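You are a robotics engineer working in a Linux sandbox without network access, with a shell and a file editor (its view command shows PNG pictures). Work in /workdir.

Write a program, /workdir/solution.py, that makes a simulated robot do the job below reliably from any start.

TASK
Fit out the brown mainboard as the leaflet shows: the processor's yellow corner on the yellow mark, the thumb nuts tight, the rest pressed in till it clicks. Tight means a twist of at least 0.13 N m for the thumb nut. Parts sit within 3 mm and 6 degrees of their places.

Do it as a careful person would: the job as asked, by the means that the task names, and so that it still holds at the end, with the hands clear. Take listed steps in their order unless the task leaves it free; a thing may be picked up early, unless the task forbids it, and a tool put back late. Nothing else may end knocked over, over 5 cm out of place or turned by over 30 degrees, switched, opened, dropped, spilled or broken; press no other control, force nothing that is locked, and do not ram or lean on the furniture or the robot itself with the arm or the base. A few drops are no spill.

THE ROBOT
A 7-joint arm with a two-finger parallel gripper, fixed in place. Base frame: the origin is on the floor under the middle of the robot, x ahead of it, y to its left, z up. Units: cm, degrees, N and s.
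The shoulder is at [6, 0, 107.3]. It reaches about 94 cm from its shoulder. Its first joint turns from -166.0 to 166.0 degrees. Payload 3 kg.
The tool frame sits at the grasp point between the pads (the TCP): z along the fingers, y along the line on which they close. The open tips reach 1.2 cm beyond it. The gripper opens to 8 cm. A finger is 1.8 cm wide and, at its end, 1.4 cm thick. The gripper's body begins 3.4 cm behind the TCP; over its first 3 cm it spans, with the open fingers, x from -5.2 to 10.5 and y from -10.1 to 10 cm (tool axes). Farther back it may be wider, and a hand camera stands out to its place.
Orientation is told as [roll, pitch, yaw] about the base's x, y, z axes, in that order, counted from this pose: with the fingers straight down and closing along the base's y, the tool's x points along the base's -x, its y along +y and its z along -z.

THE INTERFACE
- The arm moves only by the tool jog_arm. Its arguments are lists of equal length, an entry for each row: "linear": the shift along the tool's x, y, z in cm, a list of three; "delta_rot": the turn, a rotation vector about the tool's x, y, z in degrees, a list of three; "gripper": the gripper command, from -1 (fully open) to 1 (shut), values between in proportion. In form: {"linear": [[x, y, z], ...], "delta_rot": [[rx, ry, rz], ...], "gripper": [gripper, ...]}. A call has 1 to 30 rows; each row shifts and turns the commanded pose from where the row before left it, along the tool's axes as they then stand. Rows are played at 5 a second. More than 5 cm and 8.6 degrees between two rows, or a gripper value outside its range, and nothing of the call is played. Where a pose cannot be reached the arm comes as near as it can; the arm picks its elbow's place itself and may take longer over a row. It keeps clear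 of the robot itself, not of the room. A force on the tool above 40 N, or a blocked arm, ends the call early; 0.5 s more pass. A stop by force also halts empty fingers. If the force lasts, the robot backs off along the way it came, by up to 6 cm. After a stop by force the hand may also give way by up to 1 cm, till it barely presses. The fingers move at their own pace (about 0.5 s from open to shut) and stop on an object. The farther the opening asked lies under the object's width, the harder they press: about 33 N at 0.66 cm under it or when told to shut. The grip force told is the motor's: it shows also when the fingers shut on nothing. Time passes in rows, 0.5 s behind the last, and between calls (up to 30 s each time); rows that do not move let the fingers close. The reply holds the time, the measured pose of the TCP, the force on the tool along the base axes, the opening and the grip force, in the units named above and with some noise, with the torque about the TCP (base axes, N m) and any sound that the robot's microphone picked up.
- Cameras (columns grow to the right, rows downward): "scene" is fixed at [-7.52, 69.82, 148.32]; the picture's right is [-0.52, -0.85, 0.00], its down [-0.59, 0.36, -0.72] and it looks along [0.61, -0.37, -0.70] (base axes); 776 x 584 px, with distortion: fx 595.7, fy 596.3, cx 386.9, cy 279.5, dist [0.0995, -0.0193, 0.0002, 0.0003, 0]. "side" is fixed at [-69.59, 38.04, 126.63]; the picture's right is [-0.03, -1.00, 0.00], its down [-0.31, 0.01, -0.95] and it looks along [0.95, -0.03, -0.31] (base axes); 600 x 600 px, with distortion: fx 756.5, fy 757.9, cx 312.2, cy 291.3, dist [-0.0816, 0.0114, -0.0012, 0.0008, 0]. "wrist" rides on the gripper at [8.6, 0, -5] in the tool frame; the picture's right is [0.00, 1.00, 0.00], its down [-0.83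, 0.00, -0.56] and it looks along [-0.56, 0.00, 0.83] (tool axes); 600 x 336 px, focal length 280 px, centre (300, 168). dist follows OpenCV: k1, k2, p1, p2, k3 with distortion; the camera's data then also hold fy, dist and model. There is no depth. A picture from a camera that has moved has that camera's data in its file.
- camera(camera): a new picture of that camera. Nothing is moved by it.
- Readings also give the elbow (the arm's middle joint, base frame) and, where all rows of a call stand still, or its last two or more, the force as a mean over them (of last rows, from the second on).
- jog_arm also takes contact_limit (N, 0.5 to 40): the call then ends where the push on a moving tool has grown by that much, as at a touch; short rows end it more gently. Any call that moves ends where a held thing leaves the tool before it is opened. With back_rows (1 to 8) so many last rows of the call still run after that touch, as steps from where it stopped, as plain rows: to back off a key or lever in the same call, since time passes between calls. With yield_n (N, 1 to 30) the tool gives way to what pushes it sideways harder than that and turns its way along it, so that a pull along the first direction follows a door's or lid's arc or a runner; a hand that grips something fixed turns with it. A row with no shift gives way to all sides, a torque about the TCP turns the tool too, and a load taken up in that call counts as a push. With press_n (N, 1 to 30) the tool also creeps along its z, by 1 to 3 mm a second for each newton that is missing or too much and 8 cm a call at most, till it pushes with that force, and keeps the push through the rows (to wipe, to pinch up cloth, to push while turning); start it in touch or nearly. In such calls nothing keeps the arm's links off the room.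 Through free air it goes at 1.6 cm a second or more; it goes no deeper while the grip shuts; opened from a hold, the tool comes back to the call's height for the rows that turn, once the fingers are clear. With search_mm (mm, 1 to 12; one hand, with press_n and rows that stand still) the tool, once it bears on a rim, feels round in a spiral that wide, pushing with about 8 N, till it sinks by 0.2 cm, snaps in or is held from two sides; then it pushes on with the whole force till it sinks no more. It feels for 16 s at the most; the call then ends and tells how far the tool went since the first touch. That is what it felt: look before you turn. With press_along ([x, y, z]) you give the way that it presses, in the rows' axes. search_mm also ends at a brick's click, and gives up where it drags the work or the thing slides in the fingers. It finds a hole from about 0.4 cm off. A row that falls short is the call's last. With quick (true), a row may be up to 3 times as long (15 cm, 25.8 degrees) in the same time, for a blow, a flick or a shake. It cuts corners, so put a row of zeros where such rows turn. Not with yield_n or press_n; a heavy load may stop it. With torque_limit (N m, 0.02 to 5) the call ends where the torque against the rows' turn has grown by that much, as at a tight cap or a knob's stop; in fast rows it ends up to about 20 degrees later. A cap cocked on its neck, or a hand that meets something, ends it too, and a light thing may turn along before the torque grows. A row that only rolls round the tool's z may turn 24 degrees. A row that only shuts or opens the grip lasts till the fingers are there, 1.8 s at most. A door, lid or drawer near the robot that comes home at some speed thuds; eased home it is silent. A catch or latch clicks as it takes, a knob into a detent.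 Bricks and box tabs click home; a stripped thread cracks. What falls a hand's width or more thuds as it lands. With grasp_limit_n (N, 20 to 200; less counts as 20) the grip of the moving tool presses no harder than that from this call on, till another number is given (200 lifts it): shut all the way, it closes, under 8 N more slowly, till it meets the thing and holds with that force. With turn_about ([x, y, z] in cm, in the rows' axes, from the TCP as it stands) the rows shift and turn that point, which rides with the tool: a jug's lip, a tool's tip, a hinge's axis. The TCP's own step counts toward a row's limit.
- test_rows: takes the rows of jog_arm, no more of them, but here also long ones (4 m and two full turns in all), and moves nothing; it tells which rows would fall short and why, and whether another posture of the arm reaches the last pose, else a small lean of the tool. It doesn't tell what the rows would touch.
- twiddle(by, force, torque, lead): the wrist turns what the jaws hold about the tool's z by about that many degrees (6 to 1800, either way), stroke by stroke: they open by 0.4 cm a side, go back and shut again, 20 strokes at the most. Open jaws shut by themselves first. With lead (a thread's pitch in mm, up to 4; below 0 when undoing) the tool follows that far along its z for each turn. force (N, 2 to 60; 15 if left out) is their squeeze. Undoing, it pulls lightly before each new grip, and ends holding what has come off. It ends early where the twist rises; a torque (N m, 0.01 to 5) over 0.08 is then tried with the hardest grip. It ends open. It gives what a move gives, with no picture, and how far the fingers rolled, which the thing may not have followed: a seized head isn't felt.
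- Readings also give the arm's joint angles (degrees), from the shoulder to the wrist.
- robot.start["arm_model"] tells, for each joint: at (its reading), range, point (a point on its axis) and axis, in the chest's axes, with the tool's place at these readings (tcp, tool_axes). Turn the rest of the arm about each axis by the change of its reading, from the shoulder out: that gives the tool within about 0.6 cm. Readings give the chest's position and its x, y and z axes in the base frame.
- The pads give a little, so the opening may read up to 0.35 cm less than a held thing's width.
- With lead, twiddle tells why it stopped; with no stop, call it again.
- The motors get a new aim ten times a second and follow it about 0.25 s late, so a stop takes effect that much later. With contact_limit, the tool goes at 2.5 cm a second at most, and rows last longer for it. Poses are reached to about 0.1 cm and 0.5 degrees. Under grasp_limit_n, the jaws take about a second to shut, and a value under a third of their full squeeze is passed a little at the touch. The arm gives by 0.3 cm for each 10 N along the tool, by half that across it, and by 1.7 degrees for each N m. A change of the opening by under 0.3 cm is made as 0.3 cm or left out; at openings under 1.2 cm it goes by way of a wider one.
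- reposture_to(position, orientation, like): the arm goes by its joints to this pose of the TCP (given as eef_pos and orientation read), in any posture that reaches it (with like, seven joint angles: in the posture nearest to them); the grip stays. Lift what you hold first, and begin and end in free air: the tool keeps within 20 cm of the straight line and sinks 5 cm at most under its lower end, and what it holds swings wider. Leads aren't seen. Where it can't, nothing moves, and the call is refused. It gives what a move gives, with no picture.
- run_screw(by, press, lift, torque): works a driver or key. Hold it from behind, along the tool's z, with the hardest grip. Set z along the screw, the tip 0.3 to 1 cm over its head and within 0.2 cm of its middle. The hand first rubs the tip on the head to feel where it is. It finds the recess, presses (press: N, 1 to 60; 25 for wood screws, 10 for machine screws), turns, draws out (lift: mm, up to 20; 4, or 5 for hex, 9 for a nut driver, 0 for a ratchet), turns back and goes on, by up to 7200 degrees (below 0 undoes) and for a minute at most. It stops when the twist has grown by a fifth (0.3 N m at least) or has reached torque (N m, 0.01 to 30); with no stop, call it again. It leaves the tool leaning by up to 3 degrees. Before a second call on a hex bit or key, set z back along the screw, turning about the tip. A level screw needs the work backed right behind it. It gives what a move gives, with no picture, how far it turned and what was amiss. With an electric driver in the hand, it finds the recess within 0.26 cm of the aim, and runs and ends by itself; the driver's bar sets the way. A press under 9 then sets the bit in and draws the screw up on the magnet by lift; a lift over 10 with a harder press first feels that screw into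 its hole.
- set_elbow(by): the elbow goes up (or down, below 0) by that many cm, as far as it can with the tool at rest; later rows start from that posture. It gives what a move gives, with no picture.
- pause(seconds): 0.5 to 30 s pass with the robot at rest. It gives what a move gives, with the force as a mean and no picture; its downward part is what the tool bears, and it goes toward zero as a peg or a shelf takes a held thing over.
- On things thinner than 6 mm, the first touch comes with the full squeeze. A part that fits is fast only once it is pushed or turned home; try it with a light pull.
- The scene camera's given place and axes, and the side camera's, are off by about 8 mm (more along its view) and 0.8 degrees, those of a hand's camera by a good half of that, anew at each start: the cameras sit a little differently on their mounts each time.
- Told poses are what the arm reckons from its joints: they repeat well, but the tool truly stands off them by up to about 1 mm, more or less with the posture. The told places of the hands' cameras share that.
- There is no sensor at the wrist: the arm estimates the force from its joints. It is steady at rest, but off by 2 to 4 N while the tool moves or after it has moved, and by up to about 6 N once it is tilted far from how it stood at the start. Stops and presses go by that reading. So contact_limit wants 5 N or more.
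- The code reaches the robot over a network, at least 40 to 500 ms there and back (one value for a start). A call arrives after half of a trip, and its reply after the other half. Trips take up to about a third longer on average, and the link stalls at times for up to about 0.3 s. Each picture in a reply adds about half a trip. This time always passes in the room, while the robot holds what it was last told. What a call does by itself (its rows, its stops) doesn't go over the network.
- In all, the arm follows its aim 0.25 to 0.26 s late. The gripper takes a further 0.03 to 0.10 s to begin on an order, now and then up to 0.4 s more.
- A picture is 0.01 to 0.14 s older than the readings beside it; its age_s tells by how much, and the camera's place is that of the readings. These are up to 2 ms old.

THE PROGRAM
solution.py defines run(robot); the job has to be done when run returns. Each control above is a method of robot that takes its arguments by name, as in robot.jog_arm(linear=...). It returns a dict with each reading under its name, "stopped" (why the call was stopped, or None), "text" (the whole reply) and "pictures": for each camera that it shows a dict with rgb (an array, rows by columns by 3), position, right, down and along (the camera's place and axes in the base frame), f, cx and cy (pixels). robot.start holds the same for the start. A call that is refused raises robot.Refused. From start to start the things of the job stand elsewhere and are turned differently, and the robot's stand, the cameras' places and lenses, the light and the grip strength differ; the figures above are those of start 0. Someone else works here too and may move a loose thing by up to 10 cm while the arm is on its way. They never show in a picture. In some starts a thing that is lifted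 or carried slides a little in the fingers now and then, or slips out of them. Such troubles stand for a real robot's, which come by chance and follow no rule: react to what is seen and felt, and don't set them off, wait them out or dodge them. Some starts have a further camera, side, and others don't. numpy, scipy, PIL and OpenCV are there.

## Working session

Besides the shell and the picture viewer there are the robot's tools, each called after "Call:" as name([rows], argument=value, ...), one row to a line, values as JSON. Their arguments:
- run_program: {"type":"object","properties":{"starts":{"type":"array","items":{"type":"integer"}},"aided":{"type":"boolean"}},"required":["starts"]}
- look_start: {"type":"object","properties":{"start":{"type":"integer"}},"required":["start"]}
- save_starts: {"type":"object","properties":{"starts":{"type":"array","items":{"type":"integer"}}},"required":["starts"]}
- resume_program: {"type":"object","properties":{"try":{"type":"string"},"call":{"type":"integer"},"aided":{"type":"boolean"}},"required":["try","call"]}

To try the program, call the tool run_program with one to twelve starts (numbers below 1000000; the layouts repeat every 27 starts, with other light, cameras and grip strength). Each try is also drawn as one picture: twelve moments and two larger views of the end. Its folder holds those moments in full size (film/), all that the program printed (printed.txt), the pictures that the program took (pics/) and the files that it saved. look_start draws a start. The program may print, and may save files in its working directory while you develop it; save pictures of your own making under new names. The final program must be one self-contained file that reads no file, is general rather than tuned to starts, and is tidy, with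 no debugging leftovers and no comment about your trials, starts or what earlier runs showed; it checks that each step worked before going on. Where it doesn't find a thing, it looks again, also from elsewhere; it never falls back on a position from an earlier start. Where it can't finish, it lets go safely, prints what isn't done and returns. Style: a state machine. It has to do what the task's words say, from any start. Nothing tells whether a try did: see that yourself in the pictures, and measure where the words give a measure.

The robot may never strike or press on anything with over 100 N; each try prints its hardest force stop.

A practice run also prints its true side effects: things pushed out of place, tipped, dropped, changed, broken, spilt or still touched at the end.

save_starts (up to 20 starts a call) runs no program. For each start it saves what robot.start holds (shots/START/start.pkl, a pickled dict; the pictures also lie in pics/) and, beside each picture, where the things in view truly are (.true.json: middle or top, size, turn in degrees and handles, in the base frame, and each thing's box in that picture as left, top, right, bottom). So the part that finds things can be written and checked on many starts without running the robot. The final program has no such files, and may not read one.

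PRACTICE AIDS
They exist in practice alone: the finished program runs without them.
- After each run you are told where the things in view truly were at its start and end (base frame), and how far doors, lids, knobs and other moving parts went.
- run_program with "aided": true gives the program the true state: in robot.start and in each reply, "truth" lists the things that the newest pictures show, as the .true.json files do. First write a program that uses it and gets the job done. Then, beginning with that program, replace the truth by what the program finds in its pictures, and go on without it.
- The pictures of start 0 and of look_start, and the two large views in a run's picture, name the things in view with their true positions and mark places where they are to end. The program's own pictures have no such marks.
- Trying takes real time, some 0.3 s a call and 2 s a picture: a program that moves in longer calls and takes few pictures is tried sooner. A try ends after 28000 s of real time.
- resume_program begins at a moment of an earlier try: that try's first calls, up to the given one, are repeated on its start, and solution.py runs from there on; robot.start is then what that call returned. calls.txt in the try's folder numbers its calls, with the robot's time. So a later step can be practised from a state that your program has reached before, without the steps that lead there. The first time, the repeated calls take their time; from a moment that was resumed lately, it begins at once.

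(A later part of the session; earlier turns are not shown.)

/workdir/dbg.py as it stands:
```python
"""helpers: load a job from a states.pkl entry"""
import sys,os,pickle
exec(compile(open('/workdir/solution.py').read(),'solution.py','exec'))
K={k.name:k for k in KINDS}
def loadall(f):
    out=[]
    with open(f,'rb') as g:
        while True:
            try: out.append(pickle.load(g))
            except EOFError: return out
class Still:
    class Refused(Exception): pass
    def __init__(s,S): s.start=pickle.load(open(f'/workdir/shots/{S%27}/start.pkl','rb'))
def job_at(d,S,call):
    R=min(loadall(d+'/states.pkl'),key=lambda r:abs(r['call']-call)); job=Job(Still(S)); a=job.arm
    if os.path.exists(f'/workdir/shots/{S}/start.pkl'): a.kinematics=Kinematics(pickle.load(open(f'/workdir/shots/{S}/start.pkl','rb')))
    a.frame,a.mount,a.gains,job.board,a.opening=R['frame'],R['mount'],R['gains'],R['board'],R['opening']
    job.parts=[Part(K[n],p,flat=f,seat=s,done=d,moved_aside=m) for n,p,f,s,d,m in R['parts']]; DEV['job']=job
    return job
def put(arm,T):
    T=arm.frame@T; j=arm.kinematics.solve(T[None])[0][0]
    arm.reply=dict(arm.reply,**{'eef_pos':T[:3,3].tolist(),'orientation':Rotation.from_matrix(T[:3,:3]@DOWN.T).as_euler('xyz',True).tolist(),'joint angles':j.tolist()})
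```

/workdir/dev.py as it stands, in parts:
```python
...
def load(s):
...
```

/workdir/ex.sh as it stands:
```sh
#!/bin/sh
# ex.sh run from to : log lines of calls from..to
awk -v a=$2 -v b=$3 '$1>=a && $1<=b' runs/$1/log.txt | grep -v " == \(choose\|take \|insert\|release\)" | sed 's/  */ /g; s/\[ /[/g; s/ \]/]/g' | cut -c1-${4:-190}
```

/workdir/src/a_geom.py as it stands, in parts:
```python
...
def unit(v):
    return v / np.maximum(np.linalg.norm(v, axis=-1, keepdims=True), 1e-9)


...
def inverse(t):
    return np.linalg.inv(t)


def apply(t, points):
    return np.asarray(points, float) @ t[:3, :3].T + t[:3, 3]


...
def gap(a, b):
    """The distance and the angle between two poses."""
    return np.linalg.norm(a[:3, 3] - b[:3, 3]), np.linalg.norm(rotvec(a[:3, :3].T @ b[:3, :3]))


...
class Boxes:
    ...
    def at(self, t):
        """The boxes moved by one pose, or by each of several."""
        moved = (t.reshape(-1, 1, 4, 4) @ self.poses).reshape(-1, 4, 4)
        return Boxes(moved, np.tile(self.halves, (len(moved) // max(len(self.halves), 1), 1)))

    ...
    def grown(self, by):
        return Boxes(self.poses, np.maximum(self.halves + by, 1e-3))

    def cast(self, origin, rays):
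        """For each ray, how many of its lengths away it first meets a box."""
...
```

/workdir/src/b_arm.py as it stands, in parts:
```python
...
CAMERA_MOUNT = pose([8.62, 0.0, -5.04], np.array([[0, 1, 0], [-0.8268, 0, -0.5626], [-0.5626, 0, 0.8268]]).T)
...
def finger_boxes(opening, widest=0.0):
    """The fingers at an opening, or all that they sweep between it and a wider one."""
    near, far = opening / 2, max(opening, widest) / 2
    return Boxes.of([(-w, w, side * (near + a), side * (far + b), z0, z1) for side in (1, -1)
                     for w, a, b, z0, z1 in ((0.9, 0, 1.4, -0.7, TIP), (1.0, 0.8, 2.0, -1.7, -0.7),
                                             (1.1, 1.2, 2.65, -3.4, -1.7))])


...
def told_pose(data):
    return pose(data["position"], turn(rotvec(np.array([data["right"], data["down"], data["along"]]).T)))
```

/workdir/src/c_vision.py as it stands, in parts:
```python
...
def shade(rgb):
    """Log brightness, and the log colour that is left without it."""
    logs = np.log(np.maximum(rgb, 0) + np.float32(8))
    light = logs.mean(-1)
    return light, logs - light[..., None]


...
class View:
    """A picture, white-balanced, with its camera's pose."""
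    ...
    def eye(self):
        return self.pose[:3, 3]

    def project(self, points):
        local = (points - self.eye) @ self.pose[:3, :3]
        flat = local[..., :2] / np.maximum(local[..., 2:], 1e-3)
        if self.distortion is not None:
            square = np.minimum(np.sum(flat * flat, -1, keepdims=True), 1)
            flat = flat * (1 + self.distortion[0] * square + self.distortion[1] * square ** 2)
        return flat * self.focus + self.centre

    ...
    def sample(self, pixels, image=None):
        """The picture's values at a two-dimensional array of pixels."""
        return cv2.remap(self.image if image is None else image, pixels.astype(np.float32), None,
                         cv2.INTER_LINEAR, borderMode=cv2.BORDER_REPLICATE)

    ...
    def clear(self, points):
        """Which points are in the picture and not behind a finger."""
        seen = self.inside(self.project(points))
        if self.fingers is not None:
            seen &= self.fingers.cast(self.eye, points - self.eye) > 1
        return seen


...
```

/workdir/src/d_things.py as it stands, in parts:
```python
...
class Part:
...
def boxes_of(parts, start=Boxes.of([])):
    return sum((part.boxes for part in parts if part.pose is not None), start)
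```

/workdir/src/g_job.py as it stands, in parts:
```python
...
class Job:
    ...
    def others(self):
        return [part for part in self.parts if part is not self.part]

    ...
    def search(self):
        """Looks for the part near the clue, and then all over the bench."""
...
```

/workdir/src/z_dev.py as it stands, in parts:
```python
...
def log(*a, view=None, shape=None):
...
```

View /workdir/view/m.jpg

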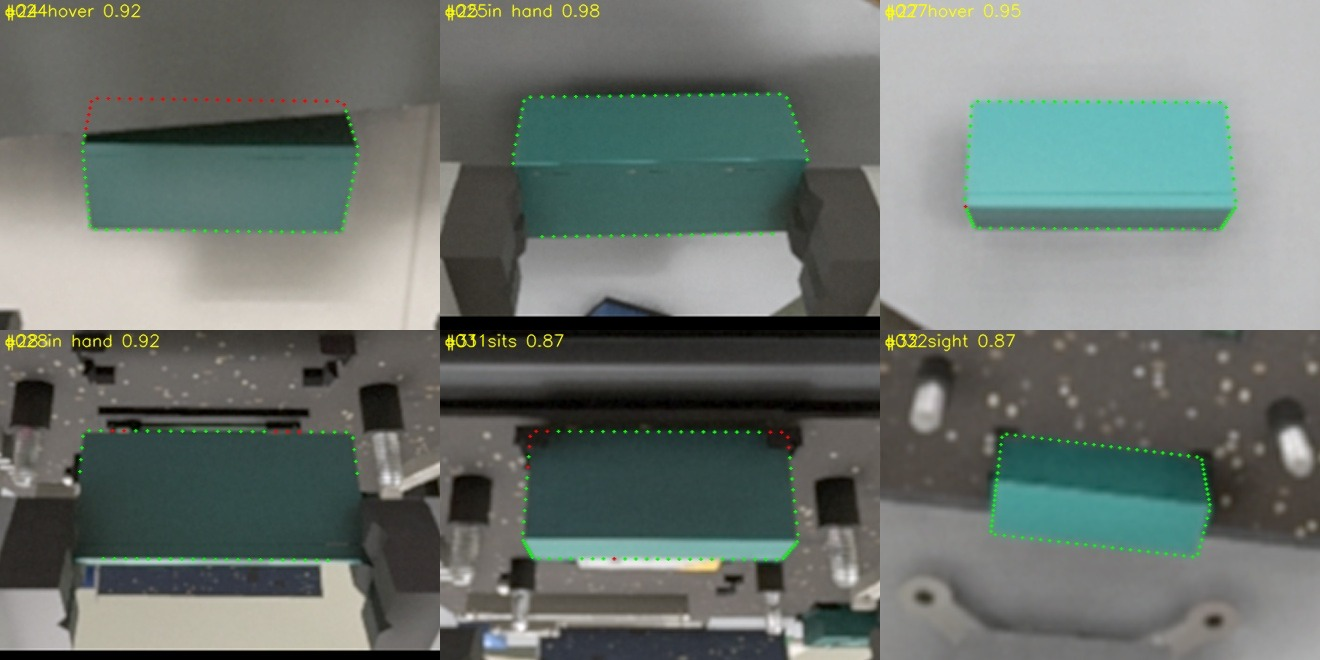

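```bash
cd /workdir && sh ex.sh 015_start9 27 85 170 | grep -v "hover2\| board " | head -42; echo; sh ex.sh 015_start9 136 150 170 | head; sh ex.sh 015_start9 360 400 170 | grep -v "hover\| board "| head -20
```

```text
27 t66 #1 sight [sup 0.98 col 0.36 m 2.03 flat at [31.6 -2.1 -0.9] up [-0. -0. 1.]] orange fan
27 t66 #2 sight [sup 0.90 col 0.45 m 2.11 flat at [29. 13.4 0.2] up [-0. -0. 1.]] memory stick
27 t66 #3 sight [sup 0.91 col 0.44 m 2.10 flat at [29. 9.4 0.2] up [-0. -0. 1.]] memory stick
27 t66 #4 sight [sup 0.94 col 0.67 m 2.11 flat at [-34.9 -3.3 -1.] up [0. -0. 1.]] blue drive
27 t66 #5 sight [sup 0.89 col 0.85 m 2.46 flat at [21.5 0.1 0.] up [-0. 0. 1.]] finned cooler
27 t66 #6 sight [sup 0.94 col 0.93 m 2.47 flat at [-27.9 -9. -0.9] up [0. -0. 1.]] square heat sink
27 t66 #7 sight [sup 0.91 col 0.77 m 2.26 flat at [-38.4 -9.9 -0.7] up [-0. -0. 1.]] narrow heat sink
27 t66 #8 sight [sup 0.85 col 0.47 m 2.11 flat at [-20.3 0.8 1.8] up [0. 0. 1.]] graphics card
27 t66 #9 sight [sup 0.81 col 0.45 m 1.86 flat at [-25.7 12.5 -0.9] up [-1. -0. -0.]] network card
27 t66 #10 sight [sup 0.75 col 0.56 m 1.87 flat at [18. -9.5 -0.6] up [-0. 0. 1.]] processor
27 t66 #11 sight [sup 0.93 col 0.72 m 1.84 flat at [39.7 3.8 0.3] up [0. -0. 1.]] thumb nut
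27 t66 #12 sight [sup 0.90 col 0.71 m 1.81 flat at [17. -14.2 0.3] up [-0. -0. 1.]] thumb nut
27 t66 #13 sight [sup 0.81 col 0.76 m 1.79 flat at [27.8 -12.9 0.3] up [0. 0. 1.]] thumb nut
27 t66 #14 sight [sup 0.81 col 0.49 m 1.58 flat at [16.7 7.3 0.3] up [0. -0. 1.]] thumb nut
27 t66 #15 sight [sup 0.79 col 0.59 m 1.63 flat at [-22.9 -10. -0.6] up [0. 0. 1.]] coin cell
27 t66 plan processor cost 0.6 roll 0 w 3.8 at [0. 0. 0.95] lean 0 yaw -0 -> seat [5. 2.2 0.5] lean 0 yaw 0
27 t66 == approach processor
29 t100 #16 hover [sup 0.96 col 0.42 m 1.74 flat at [18. -9.5 -0.6] up [0. -0. 1.]] d [-0. -0.02 0.04]r[-0. -0. 0.1]
33 t111 shut 3.63 3.76 [0.42 0.99 -0.8] [-0.03 0.04 0.06]r[0.4 0.1 -0.]
34 t113 == carry processor
36 t116 #17 in hand [sup 0.73 n 171 at [5.01 2.18 2.46]] d [-0.01 0.02 0.09]r[0. 0.2 -0.1] 0 0.73 3.63
39 t122 lowered [0.03 0.01 0.24]r[0.1 0.3 0.2] [-0.07 -0.07 3.2] False
39 t122 pushed [0.03 0.01 0.24]r[0.1 0.3 0.2] [-0.07 -0.07 3.2] False
40 t124 == carry processor
42 t125 #19 in hand [sup 0.71 n 172 at [4.9 2.2 2.44]] d [0. -0.01 0.01]r[0.1 0.2 -0.] 0 0.71 3.63
45 t131 lowered [-0.03 -0.01 0.33]r[0.2 0.2 -0.2] [0.71 1.56 0.3] False
46 t135 !! stopped in row 17: the force on the tool passed its limit at 40 N (the readings are from after the stop); the commanded pose is now the measured one
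46 t135 felt .0, 0.0, 1.0]] | stops so far: 1, the hardest at 40 N | stopped in row 17: the force on the tool passed its limit at 40 N (the readings are from after the st
46 t135 pushed [-0.16 0.03 0.31]r[0.1 0.3 0.7] [-0.64 0.21 0.5] False
47 t136 == carry processor
49 t138 #21 in hand [sup 0.72 n 172 at [5.11 2.26 2.26]] d [-0. -0. 0.]r[0. 0.2 -0.1] 0 0.72 3.63
52 t144 lowered [-0. 0.04 0.23]r[0.1 0.4 0.2] [0.78 -0.49 0.5] False
53 t148 !! stopped in row 16: the force on the tool passed its limit at 40 N (the readings are from after the stop); the commanded pose is now the measured one
53 t148 felt -0.0001, 1.0]] | stops so far: 2, the hardest at 40 N | stopped in row 16: the force on the tool passed its limit at 40 N (the readings are from after the st
53 t148 pushed [-0.3 0.1 0.2]r[0.2 0.2 0.2] [0.35 0.64 3.7] False
54 t150 == take_back processor
54 t150 == carry processor
56 t153 #23 in hand [sup 0.75 n 171 at [18.04 -9.46 0.9]] d [0. 0.02 -0.01]r[-0.1 0.2 -0.] 0 0.75 3.63
56 t153 == set_down processor
59 t158 lowered [0.04 0.04 -0.05]r[0.1 -0.1 0.2] [0.07 0.92 4.6] False
62 t162 == refind_board processor
66 t170 plan processor cost 0.6 roll 0 w 3.8 at [0. 0. 0.95] lean 0 yaw 0 -> seat [5. 2.2 0.5] lean 0 yaw 0

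136 t311 plan blue drive cost 2.0 roll 0 w 7.2 at [-0. -0.36 1.18] lean 0 yaw 9 -> seat [-2.4 3. 0.6] lean 0 yaw 90
136 t311 == approach blue drive
138 t316 #38 hover [sup 0.11 col -0.80 m 0.22 flat UNSURE at [-35. -2.4 -1.] up [0. -0. 1.]] d [-0.15 0.88 0.01]r[-0. 0. -0.9]
138 t316 == search blue drive
144 t329 #39 sight [sup 0.96 col 0.77 m 2.18 flat at [-32. -12.6 -1.] up [0. 0. 1.]] blue drive
148 t340 #40 sight [sup 0.94 col 0.76 m 2.35 flat at [-32. -12.6 -1.] up [0. 0. 1.]] blue drive
148 t340 plan blue drive cost 2.0 roll 0 w 7.2 at [-0. -0.36 1.18] lean 0 yaw 26 -> seat [-2.4 3. 0.6] lean 0 yaw 90
148 t340 == approach blue drive
150 t348 #41 hover [sup 0.85 col 0.75 m 1.89 flat at [-32. -12.6 -0.9] up [-0. 0. 1.]] d [-0.01 -0.03 0.02]r[0.1 -0.1 -0.4]
150 t348 hover2 [sup 0.92 col 0.76 m 2.36 flat at [-32. -12.6 -1.] up [-0. 0. 1.]] d [-0.01 -0.01 0.]r[0.2 -0.1 -0.1]
364 t1020 pushed [0.08 0.01 -0.22]r[0.4 -0.3 0.1] [0.93 -1.75 15.9] True
368 t1026 plan memory stick cost 2.4 roll 0 w 0.6 at [-2.46 0. 1.3] lean 7 yaw 90 -> seat [4.2 -8.3 1.8] lean 7 yaw 90
368 t1026 == approach memory stick
374 t1041 shut 0.54 0.60 [-0.5 0.21 -1.] [0.02 -0.01 0.03]r[-0.5 -0.3 -0.]
375 t1042 == carry memory stick
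377 t1047 #84 in hand [sup 0.99 n 86 at [4.27 -8.38 4.28]] d [-0. -0.02 0.16]r[0. -0.1 -0.1] 0 0.99 0.54
380 t1052 lowered [-0.01 0.06 0.64]r[-0. -0.3 -0.2] [0.21 0.92 0.5] False
388 t1063 pushed [-0.06 0.03 0.07]r[0.3 0.7 -0.2] [0.65 -3.3 29.1] False
393 t1070 #87 sits [sup 0.89 n 131 at [4.36 -8.44 1.9]] d [0.02 0.01 0.02]r[-0.5 -0.2 0.2]
393 t1070 == press memory stick
395 t1077 pressed [-0.1 0. -0.05]r[0.2 -0.1 0.1] [-0.35 0.78 -1.4] True
396 t1079 plan graphics card cost 0.9 roll 0 w 1.6 at [0.02 3.08 0.26] lean 0 yaw 0 -> seat [-6.1 3.1 3.4] lean 0 yaw -0
396 t1079 == approach graphics card
```

```bash
cd /workdir && sh ex.sh 015_start12 339 350 190 | head -12;  sh ex.sh 015_start12 415 450 190; grep "sight.*network" runs/015_start12/log.txt | head -3; for s in 5 14; do grep -B6 -A8 "felt" runs/015_start$s/log.txt | grep "lowered\|pushed\|felt\|in hand" | cut -c1-330; done
```

```text
339 t950 plan graphics card cost 18.2 roll 0 w 6.4 at [1.14 0.55 -0.2] lean 30 yaw 10 -> spot [-35. 1. 5.8] lean 60 yaw 60
339 t950 == approach graphics card
341 t962 #79 hover [sup 0.55 col 0.34 m 1.28 FREE at [-21.7 7.1 0.4] up [1. -0. -0.]] d [-0.18 0.35 -0.08]r[-0.4 3.4 1.6]
341 t962 hover2 [sup 0.73 col 0.41 m 1.97 FREE at [-21.6 6.8 0.5] up [1. -0. -0.1]] d [-0.01 0. 0.02]r[-0. 0.3 -0.]
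344 t974 missed [-0.06 -0.05 -0.63]r[-0.2 -0.1 -0.1] [-0.92 -0.64 0.9]
345 t975 == search graphics card
418 t1159 plan network card cost 14.5 roll 0 w 1.6 at [-0.79 1.84 0.22] lean 0 yaw 127 -> spot [-35. 5. -0.8] lean 0 yaw 30
418 t1159 == approach network card
419 t1166 travel failed None [-27.25 12.44 3.94]r[-170.6 -57.3 0.3] [-15.02 7.14 7.82]r[-154.6 51.3 8.]
419 t1166 == examine network card
420 t1167 travel failed None [-24.84 12.76 8.29]r[-170.8 56.7 0.] [-15.15 7.16 7.78]r[-154.5 51.5 7.9]
421 t1168 travel failed None [-24.84 12.76 8.29]r[-170.8 56.9 0.] [-15.46 7.19 7.7]r[-154.5 51.5 7.9]
421 t1168 #89 sight [sup 0.61 col -0.02 m 1.57 flat UNSURE at [-25.7 13.4 -0.9] up [-1. 0. 0.]] network card
421 t1168 == search network card
422 t1174 travel failed None [-21.31 10.11 15.63]r[-170.8 56.9 0.] [-15.53 7.12 7.78]r[-154.5 51.5 7.9]
423 t1175 travel failed None [-21.31 10.11 15.63]r[-170.8 56.9 0.] [-15.62 7.1 7.92]r[-154.5 51.5 7.9]
424 t1176 travel failed None [-21.31 10.11 15.63]r[-170.8 56.9 0.] [-15.62 7.11 7.91]r[-154.5 51.5 7.9]
424 t1176 sight [sup 0.00 col 0.00 m -0.88 FREE UNSURE at [-26.2 2.4 1.2] up [0. 0. 1.]] network card
425 t1178 travel failed None [-25.35 1.78 10.34]r[-170.8 56.9 0.] [-15.67 6.91 9.3]r[-154.1 51.5 8.5]
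426 t1179 travel failed None [-25.35 1.78 10.34]r[-170.7 57. 0.] [-16.06 6.59 9.27]r[-154.1 51.5 8.5]
426 t1179 sight [sup 0.00 col 0.00 m -0.88 FREE UNSURE at [-26.2 2.4 1.2] up [0. 0. 1.]] network card
427 t1180 travel failed None [-44.5 -7.13 18.4]r[165. -55.1 21.7] [-16.99 6.06 9.5]r[-154.4 51.5 7.3]
428 t1181 travel failed None [-42.5 8.88 18.4]r[165. -55.1 21.7] [-17.28 6.01 9.53]r[-154.5 51.4 7.2]
429 t1182 travel failed None [-26.5 6.88 18.4]r[165. -54.9 21.7] [-17.47 5.9 9.61]r[-154.5 51.4 7.2]
430 t1183 travel failed None [-24.5 -9.12 18.4]r[165. -54.9 21.7] [-17.7 4.95 9.9]r[-154.9 51.3 5.8]
431 t1184 travel failed None [-4.5 -7.12 18.4]r[165.1 -54.7 21.7] [-17.08 4.17 10.22]r[-155.2 51.5 5.3]
432 t1186 travel failed None [-2.5 8.88 18.4]r[165.1 -54.8 21.7] [-16.86 4.19 10.23]r[-155.3 51.5 5.4]
433 t1187 travel failed None [11.5 6.88 18.4]r[165.1 -54.7 21.7] [-16.36 4.1 10.34]r[-155.3 51.3 5.4]
434 t1188 travel failed None [13.5 -9.12 18.4]r[165.2 -54.6 21.7] [-15.36 3.53 10.57]r[-155.5 51.8 4.]
435 t1189 travel failed None [29.5 -9.12 18.4]r[165. -55. 21.7] [-13.25 2.85 10.81]r[-155.9 51.9 3.5]
436 t1190 travel failed None [27.5 8.88 18.4]r[165. -54.9 21.7] [-12.2 2.8 10.9]r[-155.6 51.8 3.1]
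437 t1191 travel failed None [41.61 8.96 18.4]r[-168.4 -46.2 -22.2] [-9.12 2.98 11.17]r[-157.1 46.1 1.5]
438 t1193 travel failed None [43.58 -7.01 18.4]r[167.3 -49.2 22.] [-7.07 2.41 11.29]r[-157.2 46.4 0.9]
438 t1193 sight [sup 0.00 col 0.00 m -0.88 FREE UNSURE at [-26.2 2.4 1.2] up [0. 0. 1.]] network card
439 t1194 travel failed None [-25.31 1.84 10.34]r[-172.6 51. 0.] [-8.37 2.26 11.05]r[-157.2 46.4 0.8]
440 t1195 travel failed None [-25.31 1.84 10.34]r[-172.6 50.9 0.] [-9.42 2.06 10.91]r[-157.6 46.5 1.4]
440 t1195 sight [sup 0.00 col 0.00 m -0.88 FREE UNSURE at [-26.2 2.4 1.2] up [0. 0. 1.]] network card
440 t1195 == uncover network card
440 t1195 == give_up network card
27 t63 #9 sight [sup 0.62 col 0.02 m 1.41 flat UNSURE at [-25.7  13.4  -0.8] up [-1.  0.  0.]] network card
31 t102 #18 sight [sup 0.81 col 0.32 m 1.73 flat  at [-25.7  13.4  -0.8] up [-1.  0.  0.]] network card
35 t117 #19 sight [sup 0.79 col 0.30 m 1.88 flat  at [-25.7  13.4  -0.9] up [-1.  0.  0.]] network card
```

```bash
cd /workdir && python - <<'E'
import re,glob,collections
T=collections.defaultdict(list)
for f in sorted(glob.glob('runs/015*/log.txt')):
    name=''
    for l in open(f):
        m=re.search(r'== (\w+) (.*)',l)
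        if m: st,name=m.groups(); continue
        m=re.search(r'(lowered|pushed) \[(.*?)\]r\[.*?\] \[(.*?)\] (\w+)',l)
        if m and st=='insert':
            p=[float(x) for x in m[2].split()]; F=[float(x) for x in m[3].split()]
            if m[1]=='lowered': cur=f"{p[2]:.2f}@{F[2]:.0f}{'*' if m[4]=='True' else ''}"
            else:
                n=f"{p[2]:.2f}@{F[2]:.0f}{'*' if m[4]=='True' else ''}"
                T[name].append(cur+('' if n==cur else '>'+n))
for k,v in T.items(): print(k,' '.join(v))
E
awk '$1>=410 && $1<=421' runs/015_start12/replies.txt | grep -v camera | grep -o "^[0-9]* \|joint angles[^|]*\|elbow[^|]*\|| [^|]*short[^|]*\|| row[^|]*" | tr '\n' ' ' | cut -c1-2500;  awk '$1==419' runs/015_start12/replies.txt
```

```text
processor 0.10@2 0.13@2 0.04@2 0.11@0 0.11@4 0.24@3 0.33@0>0.31@0 0.23@0>0.20@4 0.15@1
square heat sink 0.25@-0>-0.07@15* 0.07@1>-0.11@18* 0.07@0>-0.11@17* 0.13@0>-0.01@23* 0.11@-0>0.00@20* 0.07@2>-0.10@-5*
narrow heat sink 0.15@-1>-0.64@29 0.38@-1>-0.17@29 0.30@0>-0.29@30 0.36@-0>-0.10@28 0.37@0>-0.16@29 0.24@2>-0.41@22 0.34@-0>-0.11@29 0.04@0* 0.33@2>0.00@19* 0.14@1>0.04@21* 0.11@2>0.00@18* 0.12@3>0.02@20*
coin cell -0.27@1>0.09@4* -0.31@2>0.13@7* -0.31@2>0.11@6* -0.38@2>0.00@5* 0.10@-2*
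blue drive 0.02@-0>-0.14@20* 0.09@3>-0.07@20* 0.09@-1>-0.18@20* -0.07@5>-0.18@25* 0.06@1>-0.06@24*
finned cooler -0.02@-2 0.01@-0 0.00@-3 0.02@-1 -0.00@-1
thumb nut 0.57@0 0.56@1 0.56@2 0.58@2 0.53@2 0.49@2 0.54@2 0.85@1 0.52@2 0.49@-1 0.52@-1 0.54@1 0.54@1 0.53@1 0.53@2 0.87@0 0.47@3 0.55@1 0.56@0 0.52@-0 0.48@1 0.51@1
orange fan 0.15@2>0.05@25* 0.17@1>0.04@23* 0.13@1>-0.01@20* 0.18@-0>0.04@22* 0.14@0>0.02@18*
memory stick 0.46@3>-0.25@14* 0.51@0>-0.19@14* 0.90@1>-0.13@11* 0.56@0>-0.08@16* 0.46@1>-0.09@9* 0.35@-4>-0.25@11* 0.76@0>-0.17@12* 0.61@-1>-0.10@14* 0.57@-1>-0.22@16* 0.64@0>0.07@29
graphics card 0.11@1>-0.02@15* 0.03@1>-0.10@16* 0.06@-1>-0.05@13* -0.04@0>-0.17@14* 0.04@-0>-0.11@16*
network card -0.09@8>-0.14@13* -0.08@3>-0.15@13* -0.01@3>-0.11@15* -0.12@3>-0.17@7*
410  joint angles: [34.6, 34.7, -9.2, 112.9, -107.2, -13.5, 95.0]  elbow: [27.12, 12.91, 128.6]  411  joint angles: [28.0, 35.6, -2.0, 112.9, -108.5, -10.3, 93.7]  elbow: [28.3, 11.49, 128.21]  412  joint angles: [27.3, 35.7, -1.3, 112.9, -108.8, -10.0, 93.7]  elbow: [28.38, 11.39, 128.2]  413  joint angles: [25.1, 35.6, 1.3, 113.1, -110.1, -8.6, 94.0]  elbow: [28.71, 10.8, 128.19]  414  joint angles: [25.3, 35.8, 0.9, 112.9, -109.5, -9.3, 93.7]  elbow: [28.71, 10.88, 128.11]  415  joint angles: [25.2, 35.7, 1.0, 113.0, -109.6, -9.1, 93.7]  elbow: [28.72, 10.79, 128.11]  416  joint angles: [25.6, 35.7, 0.6, 113.1, -109.3, -9.1, 93.5]  elbow: [28.61, 10.9, 128.12]  417  joint angles: [25.5, 35.7, 0.7, 113.1, -109.3, -9.1, 93.5]  elbow: [28.59, 10.9, 128.19]  418  joint angles: [33.0, 29.5, -8.4, 118.3, -106.8, -13.3, 93.1]  elbow: [25.68, 11.39, 130.8]  419  joint angles: [53.7, 45.7, -13.2, 85.6, -162.9, -32.5, 114.5]  elbow: [24.3, 21.61, 123.6]  | out of reach, approached as far as the arm can: row 9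 (row 9: joint 5, 6 at its end (1 is at the shoulder); short by 1.3 cm and 7.0 degrees)  420  joint angles: [53.9, 45.9, -13.4, 85.4, -162.7, -32.6, 114.6]  elbow: [24.19, 21.7, 123.51]  | out of reach, approached as far as the arm can: row 1 (row 1: joint 5, 6 at its end (1 is at the shoulder); short by 3.6 cm and 6.0 degrees)  421  joint angles: [54.3, 46.1, -13.6, 85.3, -162.6, -32.5, 114.9]  elbow: [24.1, 21.9, 123.5]  | out of reach, approached as far as the arm can: row 1 (row 1: joint 5, 6 at its end (1 is at the shoulder); short by 3.5 cm and 6.0 degrees)  
419 jog_arm {'linear': 23, 'gripper': 23, 'delta_rot': 23} clock: 1165.5 | eef_pos: [48.49, 43.61, 82.79] | orientation: [-14.5, -10.5, 99.6] | contact_force: [0.5, -0.6, 0.5] | wrist_torque: [0.06, -0.07, -0.03] | grip_width: 2.65 | finger_force: 0.1 | joint angles: [53.7, 45.7, -13.2, 85.6, -162.9, -32.5, 114.5] | elbow: [24.3, 21.61, 123.6] | out of reach, approached as far as the arm can: row 9 (row 9: joint 5, 6 at its end (1 is at the shoulder); short by 1.3 cm and 7.0 degrees) | joints allow a turn about the tool's z of: [10.0, -320.0] | chest position: [-0.01, 0.01, 107.29] | chest axes: [[1.0, 0.0, 0.0], [0.0, 1.0, 0.0], [0.0, 0.0, 1.0]]
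```

```bash
cd /workdir && grep "twiddle" runs/015_start9/replies.txt | head -2; grep -h "twiddle" runs/015*/replies.txt | grep -o "wrist_torque[^|]*\|rolled[^|]*" | tr '\n' ' ' | cut -c1-1500; echo; awk '$1>=200 && $1<=222' runs/015_start9/replies.txt | grep -o "^[0-9]* [a-z_]*\|clock[^|]*\|wrist_torque[^|]*" | tr '\n' ' '; grep -h "sits" runs/015_start9/log.txt | cut -c1-150
```

```text
217 twiddle {'by': 540, 'lead': 0.8, 'torque': 0.14, 'force': 40} clock: 545.7 | eef_pos: [55.62, 30.98, 80.21] | orientation: [0.1, -0.1, 59.6] | contact_force: [1.4, 0.0, 0.3] | mean force: [1.47, 0.1, 0.28] | wrist_torque: [0.16, 0.05, -0.01] | grip_width: 2.68 | finger_force: 0.1 | joint angles: [10.6, 33.3, 20.5, 118.3, -21.2, 31.8, -13.3] | elbow: [28.9, 7.2, 129.52] | chest position: [0.0, 0.0, 107.3] | chest axes: [[1.0, 0.0, 0.0], [0.0, 1.0, 0.0], [0.0, 0.0, 1.0]] | stops so far: 3, the hardest at 40 N | fingers rolled: 2.0 | strokes: 2 | stopped: the twist at the wrist rose to the torque asked for
252 twiddle {'by': 540, 'lead': 0.8, 'torque': 0.14, 'force': 40} clock: 673.2 | eef_pos: [55.72, 42.08, 80.41] | orientation: [0.0, -0.2, 61.5] | contact_force: [0.7, 0.0, -1.5] | mean force: [0.59, 0.09, -1.45] | wrist_torque: [0.08, -0.19, 0.13] | grip_width: 2.75 | finger_force: 0.1 | joint angles: [18.9, 42.2, 22.8, 102.5, -23.9, 39.8, -6.6] | elbow: [30.4, 11.69, 125.61] | chest position: [0.0, 0.0, 107.3] | chest axes: [[1.0, 0.0, 0.0], [0.0, 1.0, 0.0], [0.0, 0.0, 1.0]] | stops so far: 3, the hardest at 40 N | fingers rolled: 22.0 | strokes: 2 | stopped: the twist at the wrist rose to the torque asked for
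wrist_torque: [-0.27, -0.14, -0.06]  rolled: 2.0  wrist_torque: [-0.08, -0.18, -0.19]  rolled: 2.0  wrist_torque: [-0.2, -0.09, 0.22]  rolled: 2.0  wrist_torque: [-0.03, -0.19, 0.18]  rolled: 2.0  wrist_torque: [0.24, -0.02, 0.04]  rolled: 2.0  wrist_torque: [-0.11, 0.03, 0.08]  rolled: 2.0  wrist_torque: [0.13, -0.15, 0.07]  rolled: 2.0  wrist_torque: [0.04, -0.15, 0.07]  rolled: 2.0  wrist_torque: [-0.05, -0.13, -0.15]  rolled: 1.0  wrist_torque: [-0.04, -0.01, -0.01]  rolled: 0.0  wrist_torque: [-0.1, -0.01, -0.06]  rolled: 60.0  wrist_torque: [-0.25, -0.16, -0.03]  rolled: 1.0  wrist_torque: [0.3, -0.18, -0.03]  rolled: 2.0  wrist_torque: [0.12, -0.21, -0.01]  rolled: 2.0  wrist_torque: [-0.11, -0.19, 0.05]  rolled: 2.0  wrist_torque: [-0.17, -0.4, 0.12]  rolled: 2.0  wrist_torque: [0.16, 0.05, -0.01]  rolled: 2.0  wrist_torque: [0.08, -0.19, 0.13]  rolled: 22.0  wrist_torque: [0.16, 0.16, -0.07]  rolled: 2.0  wrist_torque: [0.08, 0.09, -0.08]  rolled: 100.0  

200 camera 201 jog_arm clock: 455.3  wrist_torque: [-0.03, -0.05, -0.05]  202 jog_arm clock: 456.9  wrist_torque: [0.06, 0.02, 0.01]  203 jog_arm clock: 458.5  wrist_torque: [-0.01, -0.06, 0.09]  204 jog_arm clock: 459.9  wrist_torque: [0.08, -0.1, 0.15]  205 jog_arm clock: 466.3  wrist_torque: [0.25, -0.01, -0.02]  206 jog_arm clock: 472.4  wrist_torque: [0.05, -0.24, -0.01]  207 jog_arm clock: 478.7  wrist_torque: [0.21, -0.01, -0.18]  208 jog_arm clock: 485.0  wrist_torque: [-0.08, -0.03, -0.01]  209 jog_arm clock: 491.4  wrist_torque: [0.06, -0.14, 0.03]  210 jog_arm clock: 497.7  wrist_torque: [-0.12, -0.03, 0.13]  211 jog_arm clock: 504.0  wrist_torque: [0.17, -0.14, -0.26]  212 jog_arm clock: 510.3  wrist_torque: [0.12, -0.01, 0.04]  213 jog_arm clock: 516.6  wrist_torque: [0.21, -0.13, -0.21]  214 jog_arm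 clock: 523.0  wrist_torque: [-0.02, 0.06, 0.03]  215 jog_arm clock: 529.1  wrist_torque: [-0.05, -0.05, 0.02]  216 jog_arm clock: 533.6  wrist_torque: [-0.14, 0.22, -0.05]  217 twiddle clock: 545.7  wrist_torque: [0.16, 0.05, -0.01]  218 jog_arm clock: 547.0  wrist_torque: [0.17, 0.04, -0.01]  219 jog_arm clock: 548.3  wrist_torque: [0.21, -0.21, -0.07]  220 camera 221 jog_arm clock: 552.3  wrist_torque: [0.35, -0.05, -0.03]  222 camera 81 t202 #28 sits [sup 0.85 n 188 at [4.99 2.18 0.53]] d [-0.   -0.    0.05]r[-0.1  0.1  0.1]
185 t420 #48 sits [sup 0.78 n 333 at [5.03 2.24 2.28]] d [ 0.06 -0.01  0.01]r[ 0.  -0.  -0.2]
200 t449 #53 sits [sup 0.97 n 59 at [ 8.94 -1.7   3.68]] d [ 0.03 -0.06  0.54]r[ 0.4 -0.   0.2]
220 t548 #55 sits [sup 0.97 n 61 at [ 8.97 -1.74  3.13]] d [ 0.   -0.03  0.01]r[ 0.3  0.2 -0. ]
235 t576 #60 sits [sup 0.88 n 58 at [1.22 6.05 3.63]] d [ 0.04 -0.04  0.51]r[-0.1  0.  -0. ]
255 t676 #62 sits [sup 0.98 n 59 at [1.23 6.08 3.13]] d [ 0.01 -0.01 -0.02]r[0.2 0.2 0.1]
270 t703 #67 sits [sup 0.92 n 59 at [8.99 6.03 3.65]] d [ 0.   -0.12  0.53]r[0.3 0.  0.1]
290 t804 #69 sits [sup 0.96 n 52 at [9.07 6.04 3.11]] d [ 0.   -0.02 -0.02]r[ 0.6 -0.1  0. ]
305 t835 #74 sits [sup 0.91 n 58 at [ 1.21 -1.77  3.67]] d [-0.   -0.05  0.52]r[0.2 0.1 0. ]
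325 t947 #76 sits [sup 0.87 n 58 at [ 1.23 -1.76  3.12]] d [-0.    0.01 -0.03]r[ 0.1 -0.3  0.2]
393 t1070 #87 sits [sup 0.89 n 131 at [ 4.36 -8.44  1.9 ]] d [0.02 0.01 0.02]r[-0.5 -0.2  0.2]
```

```bash
cd /workdir && cat >> dbg.py <<'E'
def views_of(d):
    R=loadall(d+'/states.pkl')[0]; out={}; import glob,json
    files={}
    for f in sorted(glob.glob(d+'/pics/*_wrist.json')):
        files[tuple(np.round(json.load(open(f))['position'],2))]=f[:-4]+'png'
    for c in loadall(d+'/cams.pkl'):
        key=min(files,key=lambda k:np.linalg.norm(np.array(k)-c['position'])); f=f"{d}/pics/{c['call']:03d}_wrist.png"
        if not os.path.exists(f): f=files[key]
        c=dict(c,rgb=cv2.imread(f)[:,:,::-1]); C=inverse(R['frame'])@told_pose(c); tool=C@inverse(CAMERA_MOUNT)
        out[c['call']]=View(c,C@R['mount'],R['gains'],finger_boxes(c['width']).grown(.1).at(tool)); out[c['call']].tool=tool; out[c['call']].width=c['width']
    return out
E
cat > t25.py <<'E'
from dbg import *
rows=[]
for S in (5,3,12,9,14,0):
    d=f'runs/015_start{S}'; V=views_of(d); ST=loadall(d+'/states.pkl')
    for a,b in zip([dict(ST[0],call=12)]+ST,ST):
        for (n,p,f,s,dn,m),(n2,p2,*_) in zip(a['parts'],b['parts']):
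            if not K[n].shape.finned.any() or p is None or p2 is None or gap(p,p2)[0]>.1 or (S==0 and 'narrow' in n) or ('cooler' in n and dn): continue
            shape=K[n].shape; others=boxes_of([Part(K[q[0]],q[1]) for q in a['parts'] if q[0]!=n])
            points,faces,_=shape.patches
            points,normals=points[shape.finned[faces]],shape.normals[faces[shape.finned[faces]]]; points=points*(1-.2*(1-np.abs(normals)))
            for c,view in V.items():
                if not a['call']<c<=b['call']: continue
                for normal in np.r_[np.eye(3),-np.eye(3)]:
                    on=apply(p,points[normals@normal>.9][:200]); on=on[view.clear(on)]
                    if len(on): on=on[others.cast(view.eye,on-view.eye)>1]
                    sight=view.eye-p[:3,3]; facing=unit(sight)@p[:3,:3]@normal
                    if len(on)>30 and facing>.2:
                        ac,al=(np.mean(np.abs(np.subtract(*(shade(view.sample(view.project(on+s*.08*ax)[None]))[0] for s in (1,-1))))) for ax in p[:3,:3].T[np.abs(normal)<.5])
                        ax=p[:3,:3].T[np.abs(normal)<.5][0]; px=np.linalg.norm(view.project(on[0]+.1*ax)-view.project(on[0]))*10
                        rows.append((n[:6],'side' if abs(normal[0])>.5 else 'top' if normal[2]>.5 else 'end',px,(ac-al)/(ac+al+.08)))
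for n in ('narrow','square','finned'):
    for f in ('top','end','side'):
        out=[]
        for lo,hi in ((0,7),(7,9),(9,12),(12,16),(16,22),(22,50)):
            v=[r[3] for r in rows if r[:2]==(n,f) and lo<r[2]<=hi]
            out.append(f"{lo}:n{len(v)} "+(str(np.percentile(v,[10,50,90])) if v else ''))
        print(n,f,' '.join(out))
E
OMP_NUM_THREADS=1 python t25.py
```

```text
narrow top 0:n1 [-0.07 -0.07 -0.07] 7:n6 [0.38 0.54 0.62] 9:n11 [0.01 0.6  0.7 ] 12:n11 [-0.11  0.66  0.79] 16:n34 [-0.01  0.74  0.82] 22:n32 [0.69 0.79 0.84]
narrow end 0:n0  7:n5 [-0.    0.08  0.2 ] 9:n4 [-0.02  0.27  0.41] 12:n5 [0.22 0.5  0.54] 16:n26 [-0.07  0.51  0.59] 22:n25 [0.22 0.51 0.63]
narrow side 0:n0  7:n4 [-0.19 -0.14 -0.11] 9:n17 [-0.2  -0.06  0.05] 12:n14 [-0.1  -0.05  0.12] 16:n13 [-0.14 -0.04  0.06] 22:n13 [-0.28 -0.04  0.04]
square top 0:n13 [-0.16 -0.09  0.15] 7:n13 [-0.16 -0.03  0.31] 9:n30 [-0.05  0.35  0.5 ] 12:n11 [0.63 0.66 0.71] 16:n3 [0.84 0.87 0.89] 22:n10 [0.73 0.8  0.82]
square end 0:n7 [-0.23 -0.1  -0.05] 7:n1 [-0.17 -0.17 -0.17] 9:n13 [-0.41 -0.32  0.1 ] 12:n10 [-0.2  -0.01  0.11] 16:n8 [-0.04  0.18  0.37] 22:n8 [-0.01  0.18  0.44]
square side 0:n2 [-0.15 -0.15 -0.15] 7:n6 [-0.28 -0.24 -0.06] 9:n20 [-0.22 -0.09  0.15] 12:n14 [-0.34 -0.25 -0.01] 16:n28 [-0.33 -0.25 -0.08] 22:n20 [-0.43 -0.15  0.01]
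finned top 0:n6 [-0.36  0.08  0.09] 7:n6 [-0.32 -0.1  -0.01] 9:n7 [0.24 0.47 0.76] 12:n19 [0.52 0.54 0.79] 16:n11 [0.2  0.73 0.74] 22:n34 [0.7  0.73 0.78]
finned end 0:n0  7:n6 [0.11 0.27 0.32] 9:n1 [0.04 0.04 0.04] 12:n14 [0.12 0.4  0.54] 16:n9 [-0.14  0.02  0.5 ] 22:n29 [0.12 0.46 0.56]
finned side 0:n0  7:n7 [0.11 0.23 0.28] 9:n19 [-0.44 -0.14  0.41] 12:n4 [-0.54 -0.43  0.22] 16:n35 [-0.39 -0.04  0.05] 22:n6 [-0.02  0.02  0.03]
```

```bash
cd /workdir && cat > st.py <<'E'
import re,glob,collections,sys
T=collections.defaultdict(lambda:collections.defaultdict(list))
for f in sorted(sum((glob.glob(f'runs/{r}*/log.txt') for r in sys.argv[1].split(',')),[])):
    name=''
    for l in open(f):
        m=re.search(r'== (\w+) (.*)',l)
        if m: st,name=m.groups(); continue
        m=re.search(r'in hand \[sup (\S+) n (\d+).*?d \[(.*?)\]r\[(.*?)\] (\d+) (\S+)',l)
        if m: T['hand'][name].append(f"{m[6][1:]}"+(f"(>{m[1]} #{m[5]} d[{m[3]}] r[{m[4]}] {f[5:-8]}:{l.split()[0]})" if m[5]!='0' else ''))
        m=re.search(r'hover \[sup (\S+) col (\S+)',l)
        if m: T['hover'][name].append(f"{m[1][1:]}/{float(m[2]):.1f}")
        m=re.search(r'board \[sup (\S+) n (\d+).*d \[',l)
        if m: T['board'][name].append(f"{m[1][1:]}")
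        m=re.search(r'sits \[sup (\S+)',l)
        if m: T['sits'][name].append(f"{m[1][1:]}")
for w in sys.argv[2:]:
    print('--',w)
    for k,v in T[w].items(): print(k[:10],' '.join(v))
E
python st.py 015 hand hover board sits | sed 's/  */ /g'
```

```text
-- hand
processor .69 .75 .64 .64 .76 .73 .71 .72 .75 .74
square hea .89 .00 .95 .94 .99 .77
narrow hea .17(>0.98 #6 d[-0.06 -0.04 -0.78] r[ 1.1 -3. 0.4] 015_start0:71) .00 .92 .96 .89 .95 .96 .97 .97 .00 .00 .00 .90 .93
coin cell .75 .81 .96 .93 .78
blue drive .93 .90 .93 .95 .96
finned coo .70 .71 .74 .68 .77
thumb nut .75 .88 .83 .74(>0.95 #3 d[-0. -0.12 0.11] r[ 2. -0.1 -0. ] 015_start12:249) .87 .85 .80 .89 .88 .76 .83 .84 .83 .87 .78 .89 .91 .75 .84 .82 .90 .87
orange fan .73 .73 .75 .83 .78
memory sti .87 .93 .89 .85 .91 .88 .92 .88 .88 .99
graphics c .76 .49 .71 .70 .52 .74
network ca .68 .76 .76 .78 .96 .76 .84
-- hover
processor .80/0.3 .90/0.4 .85/0.4 .93/0.5 .93/0.4 .96/0.4 .91/0.4
square hea .82/0.4 .97/0.9 .94/0.7 .96/0.9 .95/0.9 .96/0.9
narrow hea .92/0.6 .95/0.9 .91/0.8 .90/0.8 .86/0.8 .88/0.8 .89/0.8 .90/0.8 .88/0.5 .93/0.4 .85/0.6 .90/0.5 .87/0.5
coin cell .82/0.4 .69/0.4 .67/0.3 .72/0.4 .85/0.4
blue drive .85/0.7 .88/0.8 .88/0.6 .93/0.7 .11/-0.8 .85/0.8
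finned coo .75/0.6 .83/0.7 .84/0.7 .80/0.7 .84/0.7
thumb nut .92/0.8 .93/0.7 .86/0.7 .91/0.8 .91/0.8 .91/0.8 .91/0.8 .94/0.8 .89/0.8 .90/0.8 .91/0.8 .88/0.8 .90/0.8 .92/0.8 .94/0.8 .93/0.8 .91/0.8 .93/0.8 .92/0.8 .94/0.8
orange fan .91/0.4 .18/-0.6 .89/0.4 .85/0.5 .95/0.4 .93/0.5
memory sti .93/0.8 .93/0.9 .89/0.8 .94/0.8 .93/0.7 .94/0.8 .95/0.7 .93/0.7 .88/0.6 .90/0.8
graphics c .55/0.3 .89/0.4 .72/0.2 .86/0.5 .69/0.5 .83/0.4 .87/0.5
network ca .80/0.4 .80/0.1 .87/0.2 .76/0.3 .65/0.4 .83/0.4 .82/0.2
-- board
processor .73 .71 .69 .78 .78 .81 .69 .80 .77 .81 .77 .77 .75 .78 .78
square hea .71 .80 .83 .84 .81 .84
narrow hea .65 .63 .81 .81 .81 .80 .82 .80 .80 .78 .82 .80 .80 .79 .75 .80 .77 .83 .77
coin cell .78 .86 .83 .80 .81
blue drive .75 .86 .82 .83 .83
finned coo .71 .77 .77 .77 .74 .79 .74 .78 .76 .75
thumb nut .75 .80 .80 .80 .80 .80 .79 .78 .79 .80 .83 .83 .86 .86 .85 .78 .82 .81 .80 .80 .89 .86 .85 .83 .78 .76 .76 .77 .86 .84 .84 .84 .81 .83 .81 .85 .79 .86 .85 .87 .78 .81 .81 .85 .83 .84 .79 .79 .81 .89 .84 .87 .83 .79 .81 .79 .84 .80 .81 .78 .80 .85
orange fan .76 .74 .78 .75 .72
memory sti .90 .80 .87 .81 .87 .90 .89 .90 .89 .81 .74
graphics c .93 .83 .88 .92 .89
network ca .79 .81 .92 .84
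-- sits
processor .87 .78 .84 .83 .86 .85
narrow hea .87 .95 .93 .95 .93 .95 .92
finned coo .72 .75 .70 .74 .78
thumb nut .94 .87 .93 .94 .90 .97 .86 .97 .97 .00 .95 .98 .95 .98 .97 .97 .89 .82 .97 .93 .87 .89 .87 .91 .97 .94 .87 .89 .95 .93 .93 .95 .97 .97 .88 .98 .92 .96 .91 .87
memory sti .89
```

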